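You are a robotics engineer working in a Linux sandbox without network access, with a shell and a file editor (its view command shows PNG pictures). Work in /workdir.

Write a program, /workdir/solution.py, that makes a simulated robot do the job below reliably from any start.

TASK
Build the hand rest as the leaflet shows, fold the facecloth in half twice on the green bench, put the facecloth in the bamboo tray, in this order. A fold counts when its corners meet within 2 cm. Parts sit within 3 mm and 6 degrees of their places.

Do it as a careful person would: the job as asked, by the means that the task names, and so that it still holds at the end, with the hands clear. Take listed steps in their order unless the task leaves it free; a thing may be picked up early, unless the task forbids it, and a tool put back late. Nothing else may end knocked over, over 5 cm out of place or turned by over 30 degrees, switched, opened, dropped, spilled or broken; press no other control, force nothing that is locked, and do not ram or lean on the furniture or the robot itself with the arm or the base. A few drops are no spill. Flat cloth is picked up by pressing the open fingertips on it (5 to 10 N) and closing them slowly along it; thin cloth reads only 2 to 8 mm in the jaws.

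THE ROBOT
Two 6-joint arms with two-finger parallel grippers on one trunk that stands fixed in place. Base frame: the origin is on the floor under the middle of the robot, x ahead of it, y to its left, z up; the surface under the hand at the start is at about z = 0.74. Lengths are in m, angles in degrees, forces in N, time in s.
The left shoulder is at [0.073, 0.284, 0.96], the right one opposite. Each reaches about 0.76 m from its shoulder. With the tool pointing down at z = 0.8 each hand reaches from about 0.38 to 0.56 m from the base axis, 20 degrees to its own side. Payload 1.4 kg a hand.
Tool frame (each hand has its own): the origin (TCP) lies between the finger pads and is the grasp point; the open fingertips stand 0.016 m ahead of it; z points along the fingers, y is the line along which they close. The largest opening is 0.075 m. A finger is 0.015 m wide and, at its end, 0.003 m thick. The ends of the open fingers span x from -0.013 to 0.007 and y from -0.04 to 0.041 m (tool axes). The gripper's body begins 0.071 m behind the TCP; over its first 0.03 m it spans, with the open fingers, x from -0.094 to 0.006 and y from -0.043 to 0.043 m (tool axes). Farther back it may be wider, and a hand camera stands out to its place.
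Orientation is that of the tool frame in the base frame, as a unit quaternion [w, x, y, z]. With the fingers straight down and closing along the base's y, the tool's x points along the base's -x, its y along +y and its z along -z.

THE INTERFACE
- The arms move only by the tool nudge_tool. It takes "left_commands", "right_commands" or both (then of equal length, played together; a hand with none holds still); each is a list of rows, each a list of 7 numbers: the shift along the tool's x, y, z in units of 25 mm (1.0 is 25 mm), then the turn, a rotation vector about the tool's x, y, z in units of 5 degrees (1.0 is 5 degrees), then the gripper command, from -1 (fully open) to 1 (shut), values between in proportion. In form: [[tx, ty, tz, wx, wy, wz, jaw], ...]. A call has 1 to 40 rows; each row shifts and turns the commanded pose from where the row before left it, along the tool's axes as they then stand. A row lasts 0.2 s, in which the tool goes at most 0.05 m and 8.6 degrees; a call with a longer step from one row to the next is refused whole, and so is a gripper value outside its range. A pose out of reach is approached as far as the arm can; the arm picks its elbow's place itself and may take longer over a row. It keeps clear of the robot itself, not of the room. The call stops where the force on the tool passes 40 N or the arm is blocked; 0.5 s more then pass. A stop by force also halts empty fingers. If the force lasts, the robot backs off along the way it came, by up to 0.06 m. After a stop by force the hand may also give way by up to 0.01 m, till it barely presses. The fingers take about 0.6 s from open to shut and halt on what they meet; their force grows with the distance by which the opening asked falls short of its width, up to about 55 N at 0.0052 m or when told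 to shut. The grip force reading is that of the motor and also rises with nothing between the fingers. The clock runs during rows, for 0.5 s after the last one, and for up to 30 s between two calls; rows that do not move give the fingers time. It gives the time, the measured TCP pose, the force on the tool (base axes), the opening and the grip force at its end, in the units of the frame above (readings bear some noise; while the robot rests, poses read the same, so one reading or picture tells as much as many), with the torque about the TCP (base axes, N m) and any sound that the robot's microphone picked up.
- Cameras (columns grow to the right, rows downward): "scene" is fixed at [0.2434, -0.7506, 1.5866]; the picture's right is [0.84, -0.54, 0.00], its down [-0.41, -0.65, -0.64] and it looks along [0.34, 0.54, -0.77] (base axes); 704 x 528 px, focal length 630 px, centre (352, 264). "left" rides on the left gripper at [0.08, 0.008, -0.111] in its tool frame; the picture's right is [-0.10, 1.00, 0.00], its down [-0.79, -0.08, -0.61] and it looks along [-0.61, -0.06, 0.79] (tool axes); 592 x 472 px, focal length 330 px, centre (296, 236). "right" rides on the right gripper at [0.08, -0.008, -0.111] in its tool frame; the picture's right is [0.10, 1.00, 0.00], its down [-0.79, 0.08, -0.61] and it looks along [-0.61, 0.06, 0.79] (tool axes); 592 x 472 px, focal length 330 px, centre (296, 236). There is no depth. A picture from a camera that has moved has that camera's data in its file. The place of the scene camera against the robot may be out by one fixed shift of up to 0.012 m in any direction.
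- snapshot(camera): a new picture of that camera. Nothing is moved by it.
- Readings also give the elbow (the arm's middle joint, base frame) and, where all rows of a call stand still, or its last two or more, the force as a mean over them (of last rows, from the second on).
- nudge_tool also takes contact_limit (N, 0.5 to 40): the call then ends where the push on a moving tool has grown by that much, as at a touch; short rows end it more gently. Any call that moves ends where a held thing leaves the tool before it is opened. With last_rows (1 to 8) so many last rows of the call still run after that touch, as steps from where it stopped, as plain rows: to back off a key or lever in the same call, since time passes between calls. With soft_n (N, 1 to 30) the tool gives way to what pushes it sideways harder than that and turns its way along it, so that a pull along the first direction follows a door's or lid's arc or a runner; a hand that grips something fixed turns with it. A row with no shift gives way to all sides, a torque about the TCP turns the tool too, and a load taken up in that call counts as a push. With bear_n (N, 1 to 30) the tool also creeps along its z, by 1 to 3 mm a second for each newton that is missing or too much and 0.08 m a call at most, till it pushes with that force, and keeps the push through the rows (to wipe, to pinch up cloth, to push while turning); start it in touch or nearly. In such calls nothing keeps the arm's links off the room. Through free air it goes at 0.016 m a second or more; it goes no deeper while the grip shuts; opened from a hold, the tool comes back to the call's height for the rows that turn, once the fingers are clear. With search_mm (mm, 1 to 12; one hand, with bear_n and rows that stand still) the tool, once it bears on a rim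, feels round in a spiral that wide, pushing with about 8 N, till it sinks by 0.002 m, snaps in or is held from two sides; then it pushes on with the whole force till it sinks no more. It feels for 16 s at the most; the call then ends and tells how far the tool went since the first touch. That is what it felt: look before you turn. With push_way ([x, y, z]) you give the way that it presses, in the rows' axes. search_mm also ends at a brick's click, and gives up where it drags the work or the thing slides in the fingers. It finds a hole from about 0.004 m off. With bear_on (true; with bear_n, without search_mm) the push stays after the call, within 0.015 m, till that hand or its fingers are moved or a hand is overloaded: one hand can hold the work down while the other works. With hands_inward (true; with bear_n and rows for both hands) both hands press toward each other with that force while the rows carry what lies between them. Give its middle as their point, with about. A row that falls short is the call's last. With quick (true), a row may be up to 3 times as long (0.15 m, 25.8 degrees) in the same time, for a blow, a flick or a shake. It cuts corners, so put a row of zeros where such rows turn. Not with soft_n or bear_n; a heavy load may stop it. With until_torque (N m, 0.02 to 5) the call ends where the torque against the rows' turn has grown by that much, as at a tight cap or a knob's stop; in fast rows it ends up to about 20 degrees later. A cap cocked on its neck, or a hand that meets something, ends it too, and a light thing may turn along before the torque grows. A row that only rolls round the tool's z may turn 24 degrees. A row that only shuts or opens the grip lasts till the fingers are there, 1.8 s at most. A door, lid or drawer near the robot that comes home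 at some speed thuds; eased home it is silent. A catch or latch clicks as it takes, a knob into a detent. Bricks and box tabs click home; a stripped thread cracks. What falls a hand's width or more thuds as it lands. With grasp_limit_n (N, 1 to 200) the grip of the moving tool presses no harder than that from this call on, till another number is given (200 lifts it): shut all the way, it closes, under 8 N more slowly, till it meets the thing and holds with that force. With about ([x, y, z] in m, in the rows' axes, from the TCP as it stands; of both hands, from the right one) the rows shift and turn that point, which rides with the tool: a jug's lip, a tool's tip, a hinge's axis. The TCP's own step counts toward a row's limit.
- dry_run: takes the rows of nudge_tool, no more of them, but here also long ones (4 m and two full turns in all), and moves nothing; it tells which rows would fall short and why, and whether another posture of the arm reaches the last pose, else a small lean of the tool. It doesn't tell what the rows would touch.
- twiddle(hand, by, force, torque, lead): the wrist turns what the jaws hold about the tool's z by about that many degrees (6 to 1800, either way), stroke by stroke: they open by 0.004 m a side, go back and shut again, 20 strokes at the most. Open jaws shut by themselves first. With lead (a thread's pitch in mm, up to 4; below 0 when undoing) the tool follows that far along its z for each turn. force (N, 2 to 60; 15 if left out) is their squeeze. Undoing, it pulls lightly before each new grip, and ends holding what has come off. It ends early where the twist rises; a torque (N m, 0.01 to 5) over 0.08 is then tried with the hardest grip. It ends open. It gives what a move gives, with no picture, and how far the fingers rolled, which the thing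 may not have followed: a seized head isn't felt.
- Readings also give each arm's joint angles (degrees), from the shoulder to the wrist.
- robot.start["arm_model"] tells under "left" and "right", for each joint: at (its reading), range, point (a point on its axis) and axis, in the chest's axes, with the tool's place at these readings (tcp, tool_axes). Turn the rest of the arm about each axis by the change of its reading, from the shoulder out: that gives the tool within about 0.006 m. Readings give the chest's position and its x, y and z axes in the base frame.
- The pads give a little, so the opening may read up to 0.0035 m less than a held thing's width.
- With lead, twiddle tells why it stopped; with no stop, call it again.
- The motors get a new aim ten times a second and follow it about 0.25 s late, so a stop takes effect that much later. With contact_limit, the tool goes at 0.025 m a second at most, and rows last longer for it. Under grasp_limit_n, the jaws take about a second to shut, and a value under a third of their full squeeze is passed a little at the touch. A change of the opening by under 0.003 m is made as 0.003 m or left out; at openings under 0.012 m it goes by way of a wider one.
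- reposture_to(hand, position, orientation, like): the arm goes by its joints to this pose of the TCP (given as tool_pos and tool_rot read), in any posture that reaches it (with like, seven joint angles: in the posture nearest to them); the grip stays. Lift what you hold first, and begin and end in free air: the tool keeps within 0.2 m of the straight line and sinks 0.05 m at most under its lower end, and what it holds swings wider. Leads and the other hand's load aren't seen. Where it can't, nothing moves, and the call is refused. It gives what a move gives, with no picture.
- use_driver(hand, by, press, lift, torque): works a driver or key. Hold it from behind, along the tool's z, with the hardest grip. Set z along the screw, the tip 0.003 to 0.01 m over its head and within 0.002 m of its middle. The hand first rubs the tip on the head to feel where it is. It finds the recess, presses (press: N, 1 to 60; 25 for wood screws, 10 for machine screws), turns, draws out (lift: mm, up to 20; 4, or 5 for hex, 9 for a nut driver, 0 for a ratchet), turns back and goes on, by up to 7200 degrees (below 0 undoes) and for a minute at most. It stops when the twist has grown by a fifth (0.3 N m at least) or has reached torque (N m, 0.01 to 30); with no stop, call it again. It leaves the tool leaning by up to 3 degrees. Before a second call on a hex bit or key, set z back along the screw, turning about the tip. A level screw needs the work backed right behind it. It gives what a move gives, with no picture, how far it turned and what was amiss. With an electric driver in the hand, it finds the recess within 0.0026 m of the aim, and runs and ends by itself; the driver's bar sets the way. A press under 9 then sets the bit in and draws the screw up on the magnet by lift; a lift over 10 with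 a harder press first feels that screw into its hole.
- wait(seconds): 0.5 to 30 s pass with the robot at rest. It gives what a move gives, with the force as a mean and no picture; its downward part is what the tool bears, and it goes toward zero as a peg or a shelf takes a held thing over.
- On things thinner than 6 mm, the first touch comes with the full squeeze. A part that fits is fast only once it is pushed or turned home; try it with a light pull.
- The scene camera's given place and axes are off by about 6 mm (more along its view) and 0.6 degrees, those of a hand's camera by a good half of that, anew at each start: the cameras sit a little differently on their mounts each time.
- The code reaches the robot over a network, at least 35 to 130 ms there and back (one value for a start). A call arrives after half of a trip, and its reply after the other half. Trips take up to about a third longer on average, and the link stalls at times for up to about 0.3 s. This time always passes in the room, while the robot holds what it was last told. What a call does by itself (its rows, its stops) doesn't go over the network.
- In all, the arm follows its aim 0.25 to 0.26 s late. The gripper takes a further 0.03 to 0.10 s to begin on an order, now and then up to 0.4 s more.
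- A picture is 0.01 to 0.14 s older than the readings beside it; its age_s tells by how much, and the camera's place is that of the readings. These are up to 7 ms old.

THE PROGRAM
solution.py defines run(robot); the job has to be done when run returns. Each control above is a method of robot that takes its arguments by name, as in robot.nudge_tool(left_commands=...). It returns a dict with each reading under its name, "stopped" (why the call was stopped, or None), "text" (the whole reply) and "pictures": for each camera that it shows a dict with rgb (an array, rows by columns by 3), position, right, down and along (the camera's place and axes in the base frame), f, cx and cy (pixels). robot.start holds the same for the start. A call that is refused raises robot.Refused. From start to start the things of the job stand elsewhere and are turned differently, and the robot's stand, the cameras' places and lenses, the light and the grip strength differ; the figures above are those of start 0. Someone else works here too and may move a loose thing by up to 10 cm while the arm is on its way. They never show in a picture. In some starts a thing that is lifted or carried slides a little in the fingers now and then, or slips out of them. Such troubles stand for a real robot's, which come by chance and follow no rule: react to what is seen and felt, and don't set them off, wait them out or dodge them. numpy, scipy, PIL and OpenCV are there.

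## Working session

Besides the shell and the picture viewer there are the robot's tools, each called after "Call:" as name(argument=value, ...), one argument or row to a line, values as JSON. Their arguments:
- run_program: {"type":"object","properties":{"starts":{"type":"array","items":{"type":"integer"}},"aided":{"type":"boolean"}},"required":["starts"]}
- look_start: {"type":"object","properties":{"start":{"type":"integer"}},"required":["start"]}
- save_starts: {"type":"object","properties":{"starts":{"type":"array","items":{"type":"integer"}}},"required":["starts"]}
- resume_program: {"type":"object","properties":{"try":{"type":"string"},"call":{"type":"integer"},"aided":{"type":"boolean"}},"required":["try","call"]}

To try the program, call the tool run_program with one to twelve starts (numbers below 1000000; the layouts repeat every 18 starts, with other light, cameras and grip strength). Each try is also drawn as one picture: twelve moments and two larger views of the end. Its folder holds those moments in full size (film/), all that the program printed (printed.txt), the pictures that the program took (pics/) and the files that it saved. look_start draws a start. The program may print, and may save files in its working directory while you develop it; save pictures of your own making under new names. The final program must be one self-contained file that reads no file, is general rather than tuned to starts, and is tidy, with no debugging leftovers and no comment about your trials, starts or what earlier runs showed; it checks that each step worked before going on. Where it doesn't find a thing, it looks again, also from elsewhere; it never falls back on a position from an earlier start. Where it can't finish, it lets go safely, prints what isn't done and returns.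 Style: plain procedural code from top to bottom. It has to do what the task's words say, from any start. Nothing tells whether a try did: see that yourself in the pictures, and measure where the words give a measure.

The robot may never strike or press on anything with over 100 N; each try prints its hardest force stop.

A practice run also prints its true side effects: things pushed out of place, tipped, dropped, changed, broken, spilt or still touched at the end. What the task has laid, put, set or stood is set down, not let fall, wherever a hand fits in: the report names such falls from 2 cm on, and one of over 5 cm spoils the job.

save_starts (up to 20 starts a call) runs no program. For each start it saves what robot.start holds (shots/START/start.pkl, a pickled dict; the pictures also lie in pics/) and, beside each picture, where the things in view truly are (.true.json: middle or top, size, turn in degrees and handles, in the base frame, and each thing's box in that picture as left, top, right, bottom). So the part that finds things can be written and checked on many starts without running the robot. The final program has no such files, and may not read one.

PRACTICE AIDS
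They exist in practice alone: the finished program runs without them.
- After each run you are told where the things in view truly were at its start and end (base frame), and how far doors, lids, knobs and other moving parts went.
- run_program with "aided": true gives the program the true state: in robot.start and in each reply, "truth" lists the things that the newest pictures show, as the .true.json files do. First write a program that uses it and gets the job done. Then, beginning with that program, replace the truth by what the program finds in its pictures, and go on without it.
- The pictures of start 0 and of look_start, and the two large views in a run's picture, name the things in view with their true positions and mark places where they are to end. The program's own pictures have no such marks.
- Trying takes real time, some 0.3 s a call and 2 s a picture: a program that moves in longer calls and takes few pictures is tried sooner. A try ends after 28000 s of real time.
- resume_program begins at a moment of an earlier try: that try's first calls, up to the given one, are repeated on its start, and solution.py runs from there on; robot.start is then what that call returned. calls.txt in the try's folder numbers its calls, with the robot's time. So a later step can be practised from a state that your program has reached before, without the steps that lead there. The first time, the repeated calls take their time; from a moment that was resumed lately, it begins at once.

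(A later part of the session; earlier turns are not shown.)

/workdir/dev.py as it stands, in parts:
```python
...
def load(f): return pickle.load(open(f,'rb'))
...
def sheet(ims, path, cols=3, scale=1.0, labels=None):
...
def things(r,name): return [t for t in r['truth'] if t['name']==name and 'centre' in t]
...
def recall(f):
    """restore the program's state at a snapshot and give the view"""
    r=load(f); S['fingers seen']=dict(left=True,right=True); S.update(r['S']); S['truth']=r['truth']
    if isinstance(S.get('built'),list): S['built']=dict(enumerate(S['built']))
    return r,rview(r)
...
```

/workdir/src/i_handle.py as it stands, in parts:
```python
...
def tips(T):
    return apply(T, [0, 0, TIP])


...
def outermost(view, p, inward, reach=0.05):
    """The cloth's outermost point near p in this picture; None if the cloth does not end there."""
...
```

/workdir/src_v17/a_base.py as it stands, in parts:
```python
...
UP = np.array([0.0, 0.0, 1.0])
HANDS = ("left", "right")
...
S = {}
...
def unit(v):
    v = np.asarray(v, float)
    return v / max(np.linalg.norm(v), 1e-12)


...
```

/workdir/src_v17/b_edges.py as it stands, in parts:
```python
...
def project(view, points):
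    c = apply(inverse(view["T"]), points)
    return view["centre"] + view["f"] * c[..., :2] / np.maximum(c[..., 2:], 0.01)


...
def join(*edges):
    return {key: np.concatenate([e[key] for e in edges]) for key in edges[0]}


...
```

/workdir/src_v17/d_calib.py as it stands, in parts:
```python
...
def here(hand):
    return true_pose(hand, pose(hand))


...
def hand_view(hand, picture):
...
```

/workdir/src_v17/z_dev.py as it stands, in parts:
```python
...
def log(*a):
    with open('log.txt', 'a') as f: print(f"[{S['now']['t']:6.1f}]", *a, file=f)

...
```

```bash
cd /workdir && cat src/d_calib.py && cat exp/l2.sh exp/v12.py && ls runs | tail -20
```

```text
# ---------------------------------------------------------------- where the hands truly are
# A Kalman filter keeps, for each arm, the errors of its joint readings, of its base, of its camera's mount and
# a rest that changes with the posture; and the tray's place. Every picture of the tray improves them.

JOINTS, BASE, MOUNT, REST = slice(0, 6), slice(6, 9), slice(9, 15), slice(15, 21)
ARM = dict(left=slice(0, 21), right=slice(21, 42))
TRAY = slice(42, 45)
REST_DOUBT = spread(0.0015, 0.0015, 0.0015, 0.3, 0.3, 0.3)
FIT_DOUBT = spread(0.0003, 0.0003, 0.0004, 0.12, 0.12, 0.05)


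def true_pose(hand, T, x=None):
    """Where the tool is when it reads T."""
    x = (S["x"] if x is None else x)[ARM[hand]]
    T, rest = bent(hand, T, x[JOINTS]), nudge(x[REST])
    return frame(rest[:3, :3] @ T[:3, :3], T[:3, 3] + x[BASE] + rest[:3, 3])


def reading_for(hand, goal):
    """What the tool reads when it truly is at goal."""
    T = goal
    for _ in range(3):
        T = goal @ inverse(true_pose(hand, T)) @ T
    return T


def here(hand):
    return true_pose(hand, pose(hand))


def mount(hand, x=None):
    return S["mount"][hand] @ nudge((S["x"] if x is None else x)[ARM[hand]][MOUNT])


def tray(x=None):
    px, py, yaw = (S["x"] if x is None else x)[TRAY]
    return frame(turn(UP, np.degrees(yaw)), [px, py, BENCH_Z + TRAY_SIZE[2] / 2])


def loosen(part, doubt, keep=1.0):
    """Let a part of the filter's state fade toward zero and grow less sure."""
    S["x"][part] *= keep
    S["P"][part, :] *= keep
    S["P"][:, part] *= keep
    S["P"][part, part] += doubt


def sensitivity(place, x):
    """How the pose place(x) changes with each entry of the state."""
    T = place(x)
    return np.column_stack([offset(T, place(x + 1e-6 * e)) / 1e-6 for e in np.eye(len(x))])


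def learn(view, edges, place, blockers=(), start=None, need=0.6, hop=0.0, tries=10):
    """Fit a shape whose pose in the camera should be place(state); a good fit improves the state."""
    x, P = S["x"], S["P"]
    H = sensitivity(place, x)
    doubt, T = H @ P @ H.T + FIT_DOUBT, view["T"] @ place(x)
    fit = best_fit(view, edges, T, doubt, blockers, tries, max(0.85, need), hop=hop) if start is None else \
        fit_edges(view, edges, start, doubt, blockers, (2.5, 1.5, 1.0), T)
    fit["good"] = fit["share"] > need and fit["count"] >= 40
    if fit["good"]:
        gain = P @ H.T @ np.linalg.inv(doubt)
        error = offset(T, fit["T"])
        wanted = place(x) @ nudge(H @ gain @ error + offset(T @ nudge(error), fit["T"]))
        S["x"] = x + gain @ error
        S["x"] = S["x"] + gain @ offset(place(S["x"]), wanted)
        S["P"] = P - gain @ (doubt - fit["doubt"]) @ gain.T
    return fit


def start_filter(start):
    arm_doubt = np.concatenate([np.full(6, np.radians(2.3)) ** 2, np.full(3, 0.008) ** 2,
                                np.diag(spread(0.002, 0.002, 0.0035, 0.2, 0.2, 0.2)), np.diag(REST_DOUBT)])
    S["x"], S["P"] = np.zeros(45), np.diag(np.concatenate([arm_doubt, arm_doubt, np.ones(3)]))
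    S["mount"] = {hand: inverse(pose(hand)) @ view_of(start["pictures"][hand])["T"] for hand in HANDS}
    S["looked"], S["fingers seen"] = {hand: pose(hand) for hand in HANDS}, {hand: False for hand in HANDS}


def placed(view):
    """Give a hand's picture the best known place of its camera."""
    view["tool"] = true_pose(view["hand"], view["read"])
    view["T"] = view["tool"] @ mount(view["hand"])
    return view


def hand_view(hand, picture):
    moved = offset(S["looked"][hand], pose(hand))
    keep = np.exp(-np.linalg.norm(moved[:3]) / 0.25 - np.linalg.norm(moved[3:]) / 1.2 - 0.01)
    first = ARM[hand].start
    loosen(slice(first + REST.start, first + REST.stop), (1 - keep ** 2) * REST_DOUBT, keep)
    S["looked"][hand] = pose(hand)
    view = dict(view_of(picture), hand=hand, read=pose(hand))
    if not S["fingers seen"][hand] and opening(hand) > 0.07:
        S["fingers seen"][hand] = learn(dict(view, T=S["mount"][hand]), finger_edges(opening(hand)),
                                        lambda x: inverse(mount(hand, x)), need=0.9)["good"]
    mask_gripper(view, mount(hand), opening(hand))
    return placed(view)


def look(hand):
    return hand_view(hand, S["robot"].snapshot(camera=hand)["pictures"][hand])


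def see_tray(view, blockers=(), start=None, need=0.7, tries=10):
    """Fit the tray in a hand's picture and learn from it."""
    hand = view["hand"]
    loosen(TRAY, np.diag([0.0002, 0.0002, 0.001]) ** 2)
    fit = learn(view, TRAY_EDGES, lambda x: inverse(true_pose(hand, view["read"], x) @ mount(hand, x)) @ tray(x),
                blockers, start, need, 0.007, tries)
    placed(view)
    return fit


def feel_bench(hand, height):
    """Learn from fingertips that bear on something at this height."""
    def tip_height(x):
        return apply(true_pose(hand, pose(hand), x), [0, 0, TIP])[2]
    H = np.array([tip_height(S["x"] + 1e-6 * e) - tip_height(S["x"]) for e in np.eye(len(S["x"]))]) / 1e-6
    gain = S["P"] @ H / (H @ S["P"] @ H + 0.004 ** 2)
    S["x"] = S["x"] + gain * (height - tip_height(S["x"]))
    S["P"] = S["P"] - np.outer(gain, H @ S["P"])
#!/bin/bash
# l2.sh run starts : compact log from the first fold on
for s in ${2//,/ }; do echo "== $s"; awk '/^\[.*\] strip/{f=1} f||/FAILED/' /workdir/runs/$1_start$s/log.txt | grep -v -E 'survey|TRUTH|^\[.*\] (pair|strip)| tray ' | sed -E 's/shut (l|r)[a-z]* \[[^]]*\] \[[^]]*\]/shut/; s/^\[ ?([0-9]*)\.[0-9]\]//; s/seize (l|r)[a-z]* \[[^]]*\]/\1/; s/([0-9])\. /\1 /g; s/([0-9])\.\]/\1]/g; s/(0\.[0-9]{4})[0-9]*/\1/g; s/miss .*/landed/' | tr '\n' ';' | sed -E 's/ +/ /g' | cut -c1-${W:-900}; echo; done
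# scene crops round the cloth: v12.py run starts tags(last occurrences, comma) [half size]
exec(open('/workdir/dev.py').read())
ims=[];labels=[]; tags=sys.argv[3].split(','); H=int(sys.argv[4]) if len(sys.argv)>4 else 80
for s in sys.argv[2].split(','):
    fs=sorted(glob.glob(f'/workdir/runs/{sys.argv[1]}_start{s}/snap_*'))
    for tag in tags:
        name,_,k=tag.partition(':'); m=[f for f in fs if f.endswith('scene_'+name+'.pkl')]
        try: r=load(m[int(k or -1)])
        except IndexError: ims.append(np.zeros((10,10,3),np.uint8)); labels.append(''); continue
        v=view_of(r['pic']); c=things(r,'facecloth')
        u=project(v,np.array([c[0]['centre']]))[0] if c else np.array([300,250])
        ims.append(cv2.resize(cv2.getRectSubPix(v['rgb'],(2*H,2*H),tuple(map(float,u))),(300,300),interpolation=cv2.INTER_CUBIC)); labels.append(f'{s} {tag}')
sheet(ims,'/workdir/pics/a.png',len(tags),1.0,labels)
026_start6
026_start7
026_start8
026_start9
027_start0
028_start0
029_start0
030_start0
031_start0
031_start1
031_start13
031_start15
031_start2
031_start3
031_start4
031_start5
031_start6
031_start7
031_start8
031_start9
```

```bash
cd /workdir && rm -f pics/a.png && python3 exp/lay.py && python3 exp/k34.py
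```

```text
0 strip [ 0.28 -0.03] 10 58 r 31 s27 g10 m14 30 l 31 s9 g10 m14 30 drag 0.05 packet 27 -20   stow 0 (135, np.True_, 0) 0.5
1 strip [0.33 0.1 ] 5 149 r 31 s65 g10 m14 30 l 32 s13 g10 m14 30 drag 0.12 packet 32 -10   stow 17 (225, np.True_, 0) 0.6
2 strip [ 0.31 -0.  ] 5 96 r 31 s39 g10 m14 30 l 32 s13 g10 m14 30 drag 0.08 packet 27 -10   stow 0 (135, np.True_, 0) 0.6
3 strip [ 0.28 -0.03] 10 58 r 31 s27 g10 m14 30 l 31 s8 g10 m14 30 drag 0.05 packet 27 -20   stow 0 (135, np.True_, 0) 0.6
4 strip [0.34 0.08] 10 142 r 31 s64 g10 m14 30 l 32 s10 g10 m14 30 drag 0.12 packet 37 -10   stow 17 (315, np.True_, 0) 0.5
5 strip [ 0.3 -0. ] 10 78 r 31 s39 g10 m14 30 l 47 s6 g10 m14 30 drag 0.09 packet 27 -20   stow 17 (225, np.True_, 0) 0.5
6 strip [ 0.26 -0.03] 5 60 r 31 s10 g10 m14 30 l 74 s5 g10 m14 30 drag 0.02 packet 37 -20   stow 0 (135, np.True_, 0) 0.5
7 strip [ 0.28 -0.03] 10 58 r 31 s27 g10 m14 30 l 31 s9 g10 m14 30 drag 0.05 packet 27 -20   stow 0 (135, np.True_, 0) 0.5
8 strip [ 0.27 -0.01] 5 82 r 31 s20 g10 m14 30 l 51 s6 g10 m14 30 drag 0.04 packet 27 -10   stow 9 (45, np.True_, 12) 0.5
9 strip [ 0.28 -0.03] 10 58 r 31 s27 g10 m14 30 l 31 s10 g10 m14 30 drag 0.05 packet 27 -20   stow 0 (135, np.True_, 0) 0.5
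10 strip [ 0.31 -0.02] 5 95 r 31 s36 g10 m14 30 l 31 s14 g10 m14 30 drag 0.07 packet 27 -20   stow 0 (135, np.True_, 0) 0.5
11 strip [0.39 0.11] 30 223 r 32 s48 g10 m14 30 l 31 s8 g10 m14 30 drag 0.12 packet 416 -30   stow 0 (135, np.True_, 0) 0.5
13 strip [ 0.28 -0.03] 10 58 r 31 s27 g10 m14 30 l 31 s8 g10 m14 30 drag 0.05 packet 27 -20   stow 9 (45, np.True_, 12) 0.5
14 strip [ 0.3  -0.02] 5 87 r 31 s35 g10 m14 30 l 31 s13 g10 m14 30 drag 0.06 packet 27 -20   stow 1 (135, np.True_, 0) 0.5
15 strip [0.37 0.06] 30 148 r 32 s44 g10 m14 30 l 48 s6 g10 m14 30 drag 0.12 packet 150 -30   stow 0 (135, np.True_, 0) 0.5
16 strip [ 0.27 -0.02] 5 65 r 31 s20 g10 m14 30 l 40 s7 g10 m14 30 drag 0.03 packet 27 -20   stow 17 (225, np.True_, 0) 0.5
```

View /workdir/pics/a.png

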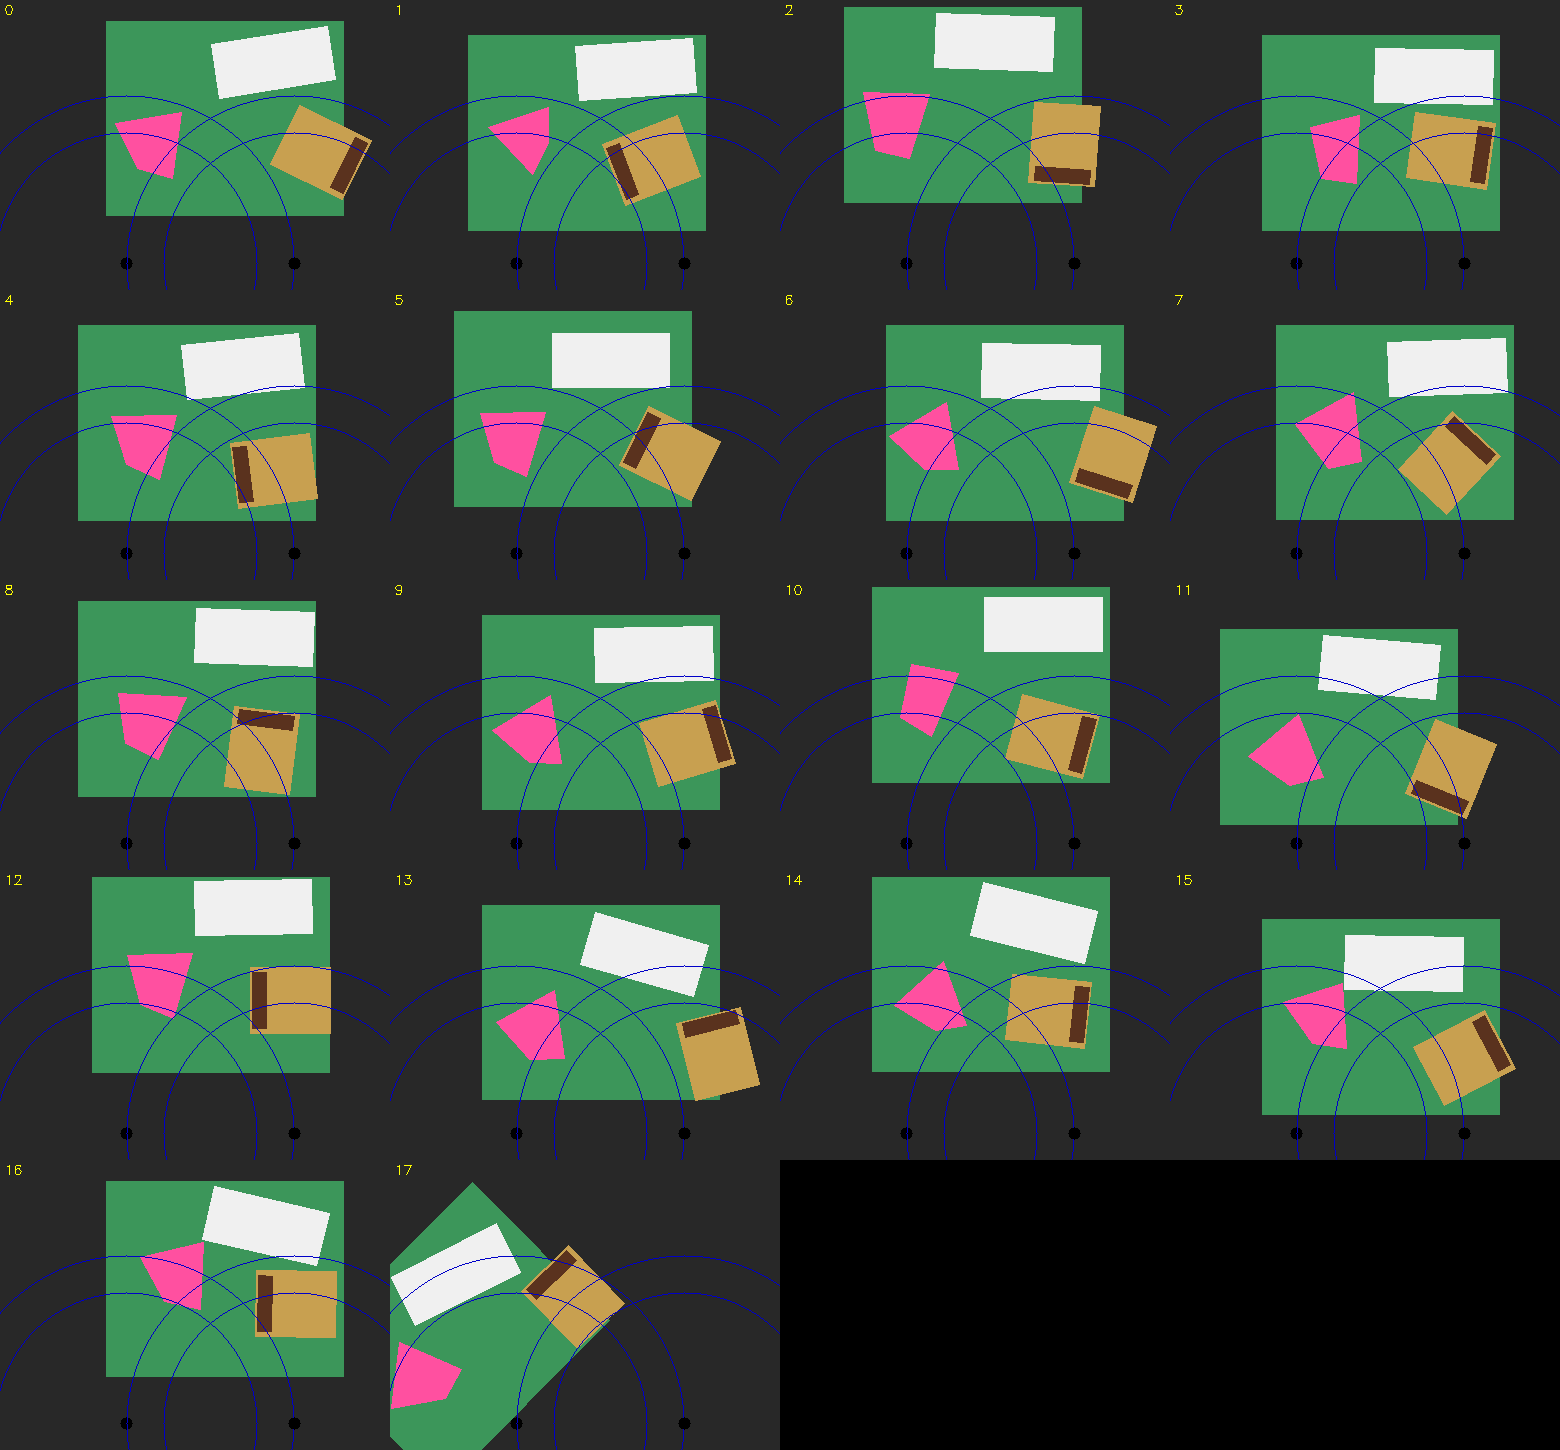

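```bash
cd /workdir && cat dev.py && ls runs/031_start3 | tail -32 | tr '\n' ' ' && cat > exp/v13.py <<'E'
# hand pictures with the true corners: v13.py run starts tag[:k][,tag...] [half]
exec(open('/workdir/dev.py').read())
ims=[];labels=[]; tags=sys.argv[3].split(','); H=int(sys.argv[4]) if len(sys.argv)>4 else 0
for s in sys.argv[2].split(','):
    fs=sorted(glob.glob(f'/workdir/runs/{sys.argv[1]}_start{s}/snap_*'))
    for tag in tags:
        name,_,k=tag.partition(':'); m=[f for f in fs if f.endswith('_'+name+'.pkl')]
        try: f=m[int(k or -1)]
        except IndexError: ims.append(np.zeros((10,10,3),np.uint8)); labels.append(''); continue
        r=load(f); S.update(r['S']); S['now']=r['now']; v=hand_view(r['cam'],r['pic']); im=v['rgb'].copy(); c=things(r,'facecloth')
        if c:
            u=project(v,np.array(c[0]['own_corners']))
            if H:
                m=np.median(u,0); im=cv2.resize(cv2.getRectSubPix(im,(2*H,2*H),tuple(map(float,m))),(400,400),interpolation=cv2.INTER_CUBIC); u=(u-m)*200/H+200
            for p in u: cv2.circle(im,tuple(np.clip(p,-9999,9999).round().astype(int).tolist()),2,(0,0,255),-1)
        ims.append(im); labels.append(f'{s} {tag}')
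sheet(ims,'/workdir/pics/a.png',int(os.environ.get('COLS',len(tags))),float(os.environ.get('SC',1)),labels)
E
rm -f pics/a.png; COLS=3 SC=0.85 python3 exp/v13.py 031 0,3,7,8,9,13 right_hover
```

```text
import glob, pickle, json, sys, os
src=''.join(open(f).read() for f in sorted(glob.glob('/workdir/src/[a-y]_*.py')))
exec(compile(src,'lib','exec'))
np.set_printoptions(precision=4, suppress=True, linewidth=200)
def load(f): return pickle.load(open(f,'rb'))
def start(s): return load(f'/workdir/shots/{s}/start.pkl')
class _R: pass
_r=_R(); _r.start=start(0); begin(_r); start_filter(_r.start)
def sheet(ims, path, cols=3, scale=1.0, labels=None):
    h=max(i.shape[0] for i in ims); w=max(i.shape[1] for i in ims)
    rows=(len(ims)+cols-1)//cols
    M=np.zeros((rows*h,cols*w,3),np.uint8)
    for k,i in enumerate(ims):
        if i.ndim==2: i=np.dstack([i]*3)
        M[(k//cols)*h:(k//cols)*h+i.shape[0],(k%cols)*w:(k%cols)*w+i.shape[1]]=i
        if labels: cv2.putText(M,str(labels[k]),((k%cols)*w+4,(k//cols)*h+int(14/scale)),cv2.FONT_HERSHEY_SIMPLEX,0.45/scale,(255,255,0),max(1,int(1/scale)))
    if scale!=1: M=cv2.resize(M,None,fx=scale,fy=scale,interpolation=cv2.INTER_AREA if scale<1 else cv2.INTER_CUBIC)
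    cv2.imwrite(path,M[...,::-1])
def tframe(t): return frame(turn(UP,t['yaw']), t['centre'])
def things(r,name): return [t for t in r['truth'] if t['name']==name and 'centre' in t]
def rview(r):
    S['now']=r['now']
    return view_of(r['pic']) if r['cam']=='scene' else hand_view(r['cam'],r['pic'])
def restart(s):
    st=start(s) if isinstance(s,int) else s
    _r.start=st; begin(_r); start_filter(st)
def draw(v, items, k=2, rows=None, mask=False):
    im=cv2.resize(v['rgb'],None,fx=k,fy=k,interpolation=cv2.INTER_CUBIC)
    if mask:
        cs,_=cv2.findContours(cv2.resize(v['free'],None,fx=k,fy=k,interpolation=cv2.INTER_NEAREST),cv2.RETR_LIST,cv2.CHAIN_APPROX_NONE); cv2.drawContours(im,cs,-1,(255,0,255),1)
    for it in items:
        X,u,a,b=seen_edges(v,it[0],it[1],it[2] if len(it)>2 else [])
        for q in u: cv2.circle(im,tuple(np.round(((q+0.5)*k-0.5)*16).astype(int)),int(16*max(1,k/2)),it[3] if len(it)>3 else (0,60,255),-1,cv2.LINE_AA,4)
    return im[:int(rows*k)] if rows else im
NAME={'brass leg':'leg','walnut bridge':'bridge','wrist cushion':'cushion'}
def calls(d):
    out=[]
    with open(d+'/calls.pkl','rb') as f:
        try:
            while True: out.append(pickle.load(f))
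        except EOFError: return out
def recall(f):
    """restore the program's state at a snapshot and give the view"""
    r=load(f); S['fingers seen']=dict(left=True,right=True); S.update(r['S']); S['truth']=r['truth']
    if isinstance(S.get('built'),list): S['built']=dict(enumerate(S['built']))
    return r,rview(r)
def log(*a): pass
def mm(x): return (np.array(x)*[1000,1000,1000,57.3,57.3,57.3][:len(x)]).round(1)
def in_tray(k): return []
def off_truth(*a): return ''
def show(*a): pass
S.update(loose=[],built={},bamboo={})
snap_063_left_survey.pkl snap_064_left_survey.pkl snap_065_scene_state.pkl snap_066_left_hover.pkl snap_067_right_hover.pkl snap_068_scene_pinched.pkl snap_069_scene_hang.pkl snap_070_scene_laid.pkl snap_071_left_find_marks.pkl snap_072_right_find_marks.pkl snap_073_scene_over.pkl snap_074_scene_folded.pkl snap_075_left_survey.pkl snap_076_left_survey.pkl snap_077_right_hover.pkl snap_078_left_hover.pkl snap_079_scene_pinched.pkl snap_080_scene_laid.pkl snap_081_left_find_marks.pkl snap_082_right_find_marks.pkl snap_083_scene_over.pkl snap_084_scene_folded.pkl snap_085_left_survey.pkl snap_086_right_tray_view.pkl snap_087_right_hover.pkl snap_088_scene_pinched.pkl snap_089_scene_hang.pkl snap_090_scene_touch.pkl snap_091_scene_laid.pkl snap_092_scene_stowed.pkl snap_093_right_survey.pkl solution.py 
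```

View /workdir/pics/a.png

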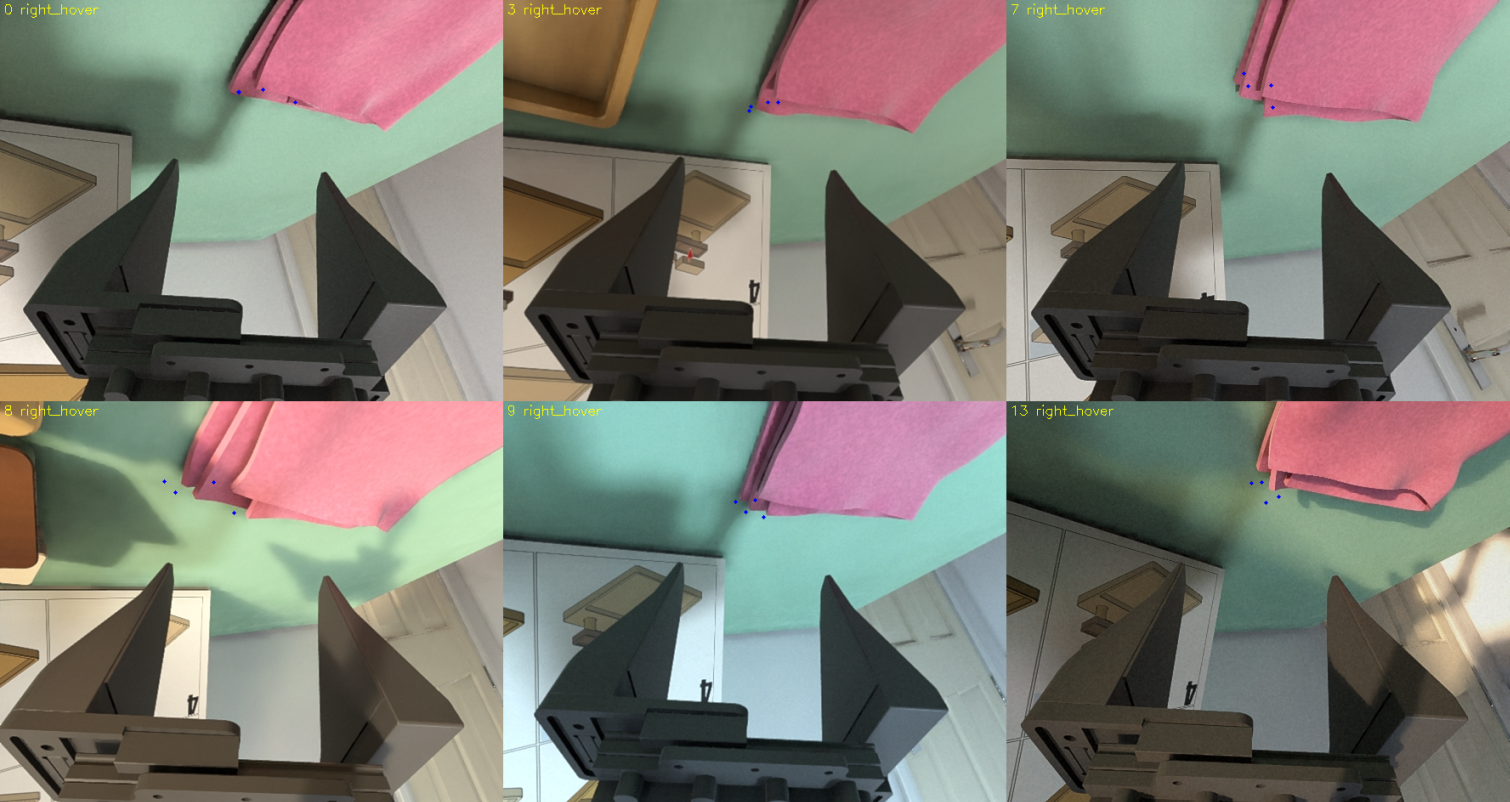

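```bash
cd /workdir && cat > exp/f3.py <<'E'
# error budget of the landings: f3.py run starts
exec(open('/workdir/dev.py').read())
import re
f=lambda v:'(%3d,%3d,%3d)'%tuple(np.round(v*1000))
for fold in (0,1):
  print('fold',fold+1,': seen-C2true | tips-held(bottom/outer) at over | mark moved | held-mark at over')
  for s in sys.argv[2].split(','):
    fs=sorted(glob.glob(f'/workdir/runs/{sys.argv[1]}_start{s}/snap_*'))
    ov=[k for k,x in enumerate(fs) if x.endswith('scene_over.pkl')]
    if len(ov)<=fold: continue
    k=ov[fold]; ro=load(fs[k]); Co=np.array(things(ro,'facecloth')[0]['own_corners']); line=s+' '
    for hand in ('right','left'):
        j=max(i for i in range(k) if fs[i].endswith(hand+'_find_marks.pkl'))
        r,v=recall(fs[j]); rl=load([x for x in fs[:k] if x.endswith('scene_laid.pkl')][-1]); Cl=np.array(things(rl,'facecloth')[0]['own_corners'])
        S.update(ro['S']); S['now']=ro['now']; tp={h:tips(here(h)) for h in HANDS}
        line_dir=unit((tp['left']-tp['right'])*[1,1,0]); ahead=line_dir if fold==0 else np.cross(line_dir,UP); left=np.cross(UP,ahead); R=np.array([ahead,left,UP])
        if fold==1 and hand=='left': continue
        d=np.linalg.norm(Cl-tips(v['tool']),axis=1); o=np.argsort(d)
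        if fold==0:
            held=o[0]; rest=[i for i in range(4) if Cl[i,2]<0.765]; mark=min(rest,key=lambda i:d[i]); inward=unit(left+ahead*(1 if hand=='right' else -1))
        else:
            held=max(o[:2],key=lambda i:Co[i,2]); mark=min(o[2:],key=lambda i:Cl[i,2]); inward=unit(left-ahead)
        r,v=recall(fs[j]); seen=outermost(v,Cl[mark],inward,0.06)
        line+=f"{hand[0]} {f(R@(seen-Cl[mark])) if seen is not None else None} {f(R@(tp[hand]-Co[held]))} {f(R@(Co[mark]-Cl[mark]))} {f(R@(Co[held]-Co[mark]))}   "
    print(line)
E
python3 exp/f3.py 031 0,1,3,4,5,6,7,8,9,13,15; rm -f pics/a.png; COLS=3 SC=0.85 python3 exp/v13.py 031 0,3,7,8,9,13 right_find_marks
```

```text
fold 1 : seen-C2true | tips-held(bottom/outer) at over | mark moved | held-mark at over
0 r ( -2,  1,  1) ( 26,  2, -5) ( -2, -6,  0) (  5, 19, 16)   l (-13, -1,  1) (-18, -7,-12) ( -2, -8,  0) ( -6, 32, 21)   
1 r (  8, 11, -7) ( 24, 16, -4) ( 10, -3,  2) ( -3, 21,  9)   l ( -3,  3,  1) ( -7, -8,-18) (  8,-27,  0) (-18, 55, 26)   
3 r ( -4, 13,  1) (  2, 11,-11) ( -2,  0,  0) ( 23, 20, 20)   l (-11,  4,  1) (-22, -1, -6) (  0, -8,  0) ( -4, 28, 16)   
4 r (  2,  7,  1) ( 20,  5, -9) (  2, -8,  1) (  7, 25, 21)   l (-11,  0,  1) (-17,-19,-21) (  2, -4,  0) ( -9, 37, 31)   
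5 r (  6, -3, -1) ( 13,  4,-11) ( -5,  0, -1) ( 22, 12, 19)   l ( 14,-23,-11) ( -1,-23,-11) ( -2,-14,  1) (  5, 26, 10)   
6 r (  5, 12,-11) ( 19, 11,-12) (  0, -2, -1) ( 16, 17, 11)   l ( -5, 17, -1) (-18,  9,-16) (  0, -3, -2) ( -2, 27, 24)   
7 r (  5,  1,  1) ( 13,  0,  0) ( -2,  2,  0) ( 22, 18,  9)   l (  1, -5, -8) (-17, -8,-12) (  0, -7,  0) (  3, 25, 12)   
8 r (  1, 15,  1) ( 26, 15, -2) (  0, -1,  0) (  4, 22, 14)   l ( 10, -3,-10) (-10,  0,-11) (  4,-16,  0) ( -3, 27,  8)   
9 r ( -5, 11,  1) (  5, -1,  0) (  2, -2,  0) ( 14, 31, 10)   l (-11,  2,  0) (-21, -4, -7) (  0,  0,  0) ( -3, 22, 15)   
13 r ( -9,  0,-12) (  7,  3, -5) ( -1,  0,  3) (  6, 24, -1)   l (-18,  3, -1) (-25, -7,-17) (  0, -2,  0) ( -9, 28, 25)   
15 r ( -1, 14,  1) (  9,  8,  3) ( -2,  4,  0) ( 20, 18,  7)   l (-11, 13, -7) (-22,  4,-15) ( -3, -2, -1) ( -3, 28, 13)   
fold 2 : seen-C2true | tips-held(bottom/outer) at over | mark moved | held-mark at over
0 r ( -3, -8,  1) (  3,-12, -2) ( 10, -1,  0) (-42, 26, 23)   
3 r ( -9,  1,  1) ( -3, 12, -3) (  7, -2,  0) (-36, 13, 23)   
5 r ( 10, -1, -9) (  7,  1, -9) (  2, -7, -3) (-24, 28, 20)   
7 r (  6, -2, -4) (  8,  8,-13) (  1, -2, -6) (-16, 25, 36)   
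8 r (-48,-16,-10) ( -9, 18,-16) ( -2, -1,  0) (-27, 27, 30)   
9 r ( -6, -1, -1) ( -3,  9,-12) (  8, -2, -2) (-30, 20, 33)   
13 r (-16, -3, -1) ( -7, 22,-11) (  0, -3, -1) (-30,  6, 28)   
```

View /workdir/pics/a.png

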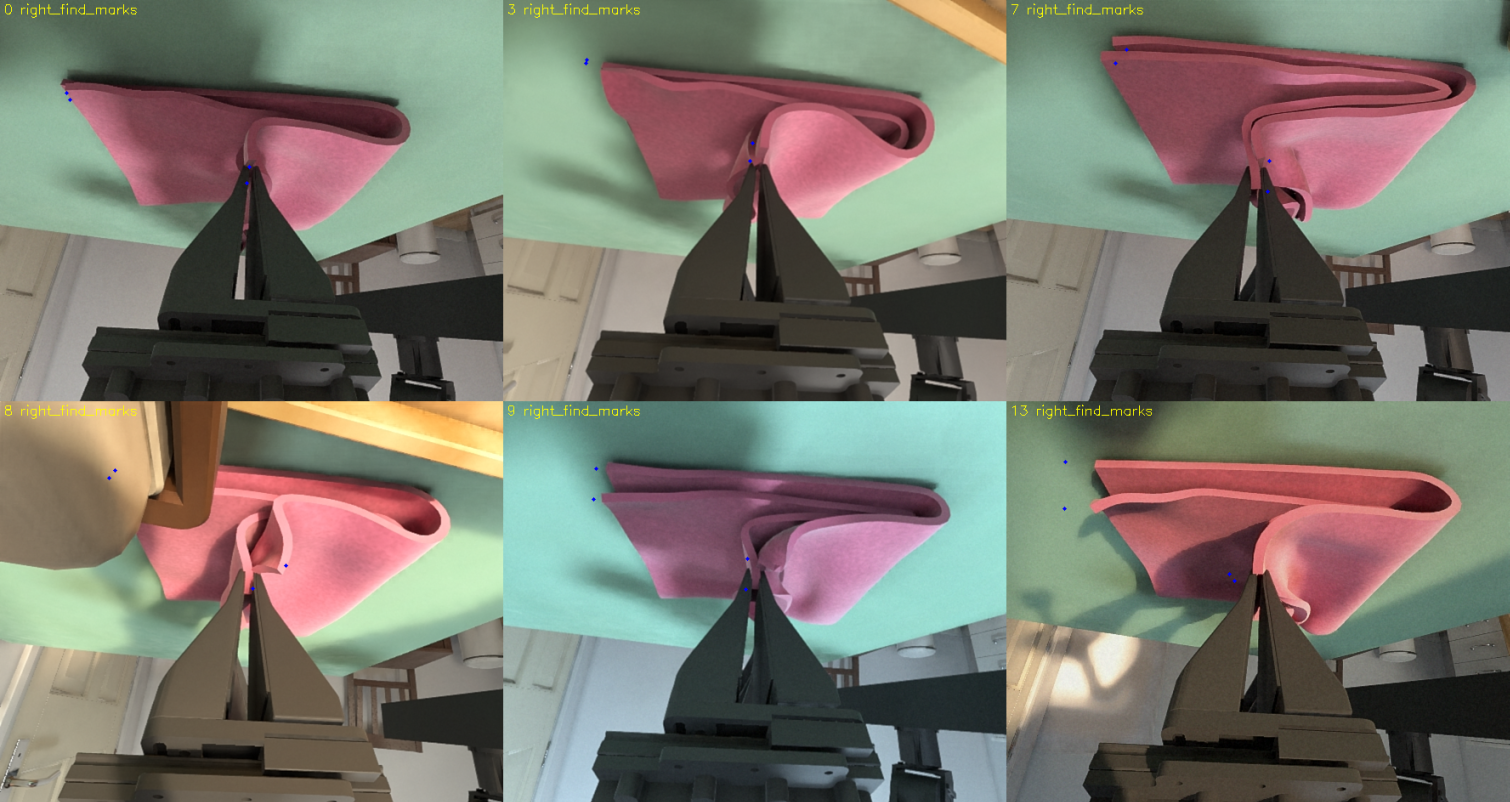

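```bash
cd /workdir && cat exp/e21.py | head -70; for r in 027 028 029 030; do grep -h -E 'PARAMS|TRUTH (folded|stowed)' runs/${r}_start0/log.txt | cut -c1-170 | tail -3; done; ls runs | sed 's/_start.*//' | uniq -c | tail -14 | tr '\n' ' '; diff <(cat src_v17/i_handle.py | grep -A32 'def second_fold') /dev/null | cut -c1-200 | head -50
```

```text
import re
def run(robot):
    dev_begin(robot); start_filter(S['robot'].start)
    S.update(loose=[], built={}, bamboo={}, bench=0, cloth=None)
    park('right'); park('left')
    travel('left', down_pose([0.38, 0.15, 0.87], -80, 30))
    for y, yaw in ((0.1, 5), (0.0, 5), (-0.06, 15), (0.05, 15), (-0.1, 20)):
      for pitch, tilt, z in ((30, 12, 0.005), (30, 12, 0.075), (40, 12, 0.005), (30, 0, 0.005)):
        path = []
        for x in np.arange(0.38, 0.2, -0.005):
            F = frame(turn(UP, yaw), [x, y, BENCH_Z]); p = apply(F, [0.005, 0.128, z])
            R = turn(way(yaw - 90), tilt) @ down_pose(p, yaw - 90, pitch)[:3, :3]; path.append(frame(R, p - TIP * R[:, 2]))
        r = robot.dry_run(left_commands=[row(A, B, 0.05) for A, B in zip([S['aim']['left']] + path, path)])
        m = re.search(r'\(row (\d+): ([^;]*)', r['text'])
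        k = int(m.group(1)) - 1 if m else -1
        print(y, yaw, pitch, tilt, z, 'x', round(0.38 - 0.005 * k, 3), joints('left', path[k])[0].round(), round(slack('left', path[k])), m and m.group(2))
      5 018       5 019       1 020       1 021       1 022       1 023       1 024       1 025      12 026       1 027       1 028       1 029       1 030      12 031 1,33d0
< def second_fold(cloth):
<     """Take the left end of the folded strip over onto its right end."""
<     corners, hand = box_of(cloth), "left"
<     ahead, left = axes_of(corners)
<     park(other(hand))
<     T = plan_pinch(hand, corners[2] - 0.065 * ahead - 0.028 * left, [(heading_of(-left), 0)], width=0.046, tilt=12)[1]
<     seen = outermost(hover(hand, T), corners[2], -unit(ahead + left))
<     log('  end', None if seen is None else mm(seen - corners[2]))  #dev
<     if seen is None:
<         return
<     if not pinch(hand, shifted(T, seen - corners[2]), -left, 0.046, 8, 0.45):
<         return let_go([hand])
<     cshow('pinched')  #dev
<     fold_over(-left, {hand: (corners[1], unit(left - ahead), 0.016 * UP - 0.061 * ahead + 0.023 * left)}, {hand: 0})
< 
< 
< def seize_packet(hand, cloth, tilt, depth=0.034, width=0.052):
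<     """Pinch all layers of the folded cloth at its open right side; gives the way inward from it, or None."""
<     corners = box_of(cloth)
<     ahead, left = axes_of(corners)
<     spot = corners[1] - 0.07 * ahead
<     cost, T = plan_pinch(hand, spot + depth * left, [(heading_of(left), 0)], width=width, tilt=tilt)
<     near = cloth_in(chart(hover(hand, T), BENCH_Z + 0.006))
<     if not near:
<         return None
<     off = near["outline"] - spot
<     aside, deep = off @ ahead, off @ left
<     front = deep[(np.abs(aside) < 0.02) & (np.abs(deep) < 0.05)]
<     log('  packet', hand, round(cost), len(front) and mm([front.min(), aside.min(), aside.max()]))  #dev
<     if len(front) and pinch(hand, shifted(T, front.min() * left), left, width, 8, 0.45):
<         return left
<     return let_go([hand])
< grep: runs/028_start0/log.txt: No such file or directory
grep: runs/029_start0/log.txt: No such file or directory
grep: runs/030_start0/log.txt: No such file or directory
```

```bash
cd /workdir && sed -n 1,200p src_v17/i_handle.py | grep -n 'def ' | tr '\n' ' '; grep -A28 'def fold_over' src_v17/i_handle.py | cut -c1-220; python3 - <<'E'
import re,ast,numpy as np,glob
for d in sorted(glob.glob('/workdir/runs/026_start*')):
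    txt=open(d+'/log.txt').read()
    L=[(m.group(1),np.array(ast.literal_eval(m.group(2)),float)) for m in re.finditer(r'TRUTH (\w+) open \S+ top \S+ (\[\[.*?\]\])',txt)]
    out=[]
    for tag,C in L:
        if tag=='folded':
            D=np.sort(np.linalg.norm(C[:,None,:2]-C[:,:2],axis=2)[np.triu_indices(4,1)]); out.append(D.round().astype(int).tolist())
    print(d[-12:],out)
E
```

```text
12:def tips(T): 16:def leaning(hand, p, heading, pitch=0.0): 24:def strain(hand, points): 31:def crowding(points): 41:def squares(): 50:def four_corners(cloth): 57:def room_for(T, width): 63:def plan_pinch(hand, spot, closings, beside=None, width=PINCH_WIDTH, tilt=3.0): 85:def plan_corner(hand, corner, inward, swing, leeway=10, beside=None, tilt=3.0): 92:def apart(poses): 104:def hover(hand, T): 111:def outermost(view, p, inward, reach=0.05): 121:def pressing(hand, force): 128:def push(hand): 132:def pinch(hand, T, inward, width=PINCH_WIDTH, force=7.0, draw=0.3): 164:def holds_cloth(hand): 168:def let_go(hands, onward=(0, 0, 0), sweep_by=0.015): 173:    def moved(hand, more=0.0): 183:def carry(paths, speed=0.1): 190:def set_down(hands): 199:def facing(hand): def fold_over(onward, marks, pitches):
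    """Take the held edge over in an arc and set it on the opposite one.
    marks: for each hand the corner to meet, the way inward there, and the fingertips' place from that corner."""
    starts, headings = {hand: tips(here(hand)) for hand in marks}, {hand: facing(hand) for hand in marks}
    ends = {hand: corner + grip for hand, (corner, _, grip) in marks.items()}

    def arc(degrees):
        return {hand: [(starts[hand] + (ends[hand] - starts[hand]) * (1 - np.cos(a)) / 2 + 0.075 * np.sin(a) * UP, headings[hand], pitches[hand])
                       for a in np.radians(degrees)] for hand in marks}
    if not carry(arc([15, 35, 60, 85, 110]), 0.08):
        return set_down(list(marks))
    for hand, (corner, inward, grip) in marks.items():
        seen = outermost(look(hand), corner, inward, 0.06)
        log('  mark', hand, None if seen is None else mm(seen - corner)[:2], opening(hand))  #dev
        ends[hand] = ends[hand] if seen is None else seen + grip
    if not carry(arc([130, 150, 170]), 0.07):
        return set_down(list(marks))
    for _ in range(2):
        play(route({hand: [shifted(S["aim"][hand], ends[hand] - tips(here(hand)))] for hand in marks}, 0.04))
    log('  miss', [(mm(ends[hand] - tips(here(hand))).tolist(), opening(hand)) for hand in marks])  #dev
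    cshow('over')  #dev
    let_go(list(marks), onward)


def first_fold(cloth):
    """Take the near corners over onto the far ones."""
    corners = in_order(four_corners(cloth))
    ahead, left = axes_of(corners)
    seen = seize_pair(corners, (45, 45, 35))
s/026_start0 [[2, 7, 289, 291, 293, 294], [3, 11, 14, 14, 15, 20]]
/026_start13 [[9, 11, 284, 293, 295, 304], [6, 11, 17, 17, 19, 21]]
/026_start14 [[6, 13, 289, 291, 294, 296], [8, 11, 15, 17, 25, 27]]
/026_start15 [[5, 6, 291, 294, 296, 299], [5, 11, 16, 24, 26, 29]]
/026_start16 [[9, 14, 282, 291, 295, 305], [6, 8, 9, 42, 48, 50]]
s/026_start2 [[14, 32, 282, 289, 297, 306], [10, 16, 26, 180, 186, 188]]
s/026_start3 [[6, 8, 289, 295, 297, 303], [4, 4, 4, 13, 15, 17]]
s/026_start5 [[19, 42, 278, 288, 297, 307], [18, 28, 42, 130, 130, 151]]
s/026_start6 [[10, 11, 282, 286, 292, 296], [6, 8, 9, 10, 14, 15]]
s/026_start7 [[10, 13, 284, 293, 295, 304], [7, 13, 20, 22, 24, 26]]
s/026_start8 [[9, 11, 285, 294, 297, 305], [8, 8, 15, 17, 19, 22]]
s/026_start9 [[6, 9, 286, 291, 294, 299], [6, 8, 10, 12, 13, 21]]
```

```bash
cd /workdir && python3 - <<'E'
import re,ast,numpy as np,glob
f=lambda v:'(%d,%d,%d)'%tuple(v)
for d in sorted(glob.glob('/workdir/runs/026_start*')):
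    txt=open(d+'/log.txt').read()
    L=[(m.group(1),np.array(ast.literal_eval(m.group(2)),float)) for m in re.finditer(r'TRUTH (\w+) open \S+ top \S+ (\[\[.*?\]\])',txt)]
    k=[i for i,(t,C) in enumerate(L) if t=='folded'][0]; C=L[k][1]
    o=np.argsort(C[:,1]); r=sorted(o[:2],key=lambda i:C[i,2]); l=sorted(o[2:],key=lambda i:C[i,2]); o=[l[0],l[1],r[0],r[1]]; C=C[o]
    a=C[2]-C[0]; a[2]=0; a/=np.linalg.norm(a); R=np.array([a,np.cross(a,[0,0,1]),[0,0,1]])
    out=[]
    for tag,C in L[k:]:
        C=C[o]@R.T
        if np.abs(C[0]-C[2]).max()>150: out.append(tag[:4]+' N'+f(C[1]-C[0])+' F'+f(C[3]-C[2]))
        else: out.append(tag[:4]+' '+f(C[3]-C[2])+f(C[1]-C[2])+f(C[0]-C[2]))
    print(d[-7:],'; '.join(out[:4]))
E
rm -f pics/a.png; python3 exp/v12.py 026 0,14,15,16,7 pinched:1,over:1,folded:1 80
```

```text
_start0 fold N(3,-6,15) F(-1,-1,7); pinc N(3,-6,14) F(-1,-1,6); over (-2,-1,6)(-22,-5,46)(-34,-1,38); fold (-2,-1,5)(6,-12,5)(-12,-6,20)
start13 fold N(9,0,11) F(10,3,6); pinc N(5,-12,9) F(10,3,6); over (10,3,6)(3,6,29)(-49,40,43); fold (10,3,4)(15,7,8)(-3,16,32)
start14 fold N(5,-11,17) F(2,-5,7); pinc N(7,-16,9) F(2,-5,8); over (2,-6,6)(8,-1,27)(-21,16,38); fold (2,-7,5)(13,-7,8)(2,17,21)
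start15 fold N(4,2,5) F(-3,-5,6); pinc N(11,-4,17) F(-3,-3,6); over (-2,-4,5)(6,10,19)(-12,22,23); fold (-2,-4,5)(7,7,10)(-9,24,18)
start16 fold N(13,-3,11) F(9,0,5); pinc N(14,-14,18) F(6,2,5); over (8,2,6)(0,13,45)(-33,33,44); fold (7,1,5)(45,21,0)(0,6,25)
_start2 fold N(-14,28,4) F(7,-11,14); pinc N(-9,32,6) F(7,-10,14); over (7,-12,12)(-177,-29,0)(9,-23,18); fold (8,-13,6)(-177,-29,0)(10,-23,12)
_start3 fold N(8,0,7) F(6,0,5); pinc N(10,-8,13) F(3,0,6); over (4,0,6)(3,-1,11)(-10,18,27); fold (3,0,5)(2,-3,11)(-7,9,23)
_start5 fold N(19,1,11) F(7,41,24); pinc N(16,-3,12) F(7,41,24); over (8,42,15)(-6,18,16)(-127,-23,22); fold (8,41,16)(-5,17,16)(-128,-23,18)
_start6 fold N(9,2,11) F(4,10,14); pinc N(9,0,10) F(2,11,14); over (3,10,12)(6,14,18)(-7,9,18); fold (3,7,9)(7,11,13)(-5,6,18)
_start7 fold N(10,-7,11) F(8,4,7); pinc N(8,-15,7) F(5,5,7); over (5,5,6)(15,26,20)(-48,38,54); fold (5,4,5)(17,10,8)(-5,23,42)
_start8 fold N(11,-1,7) F(8,3,2); pinc N(16,-14,9) F(5,4,3); over (5,4,3)(12,11,12)(-4,30,26); fold (6,3,3)(12,9,8)(0,21,21)
_start9 fold N(5,1,8) F(7,3,9); pinc N(11,-3,16) F(5,4,9); over (5,3,9)(-9,1,41)(-27,12,40); fold (5,3,8)(9,-3,13)(-6,9,28)
```

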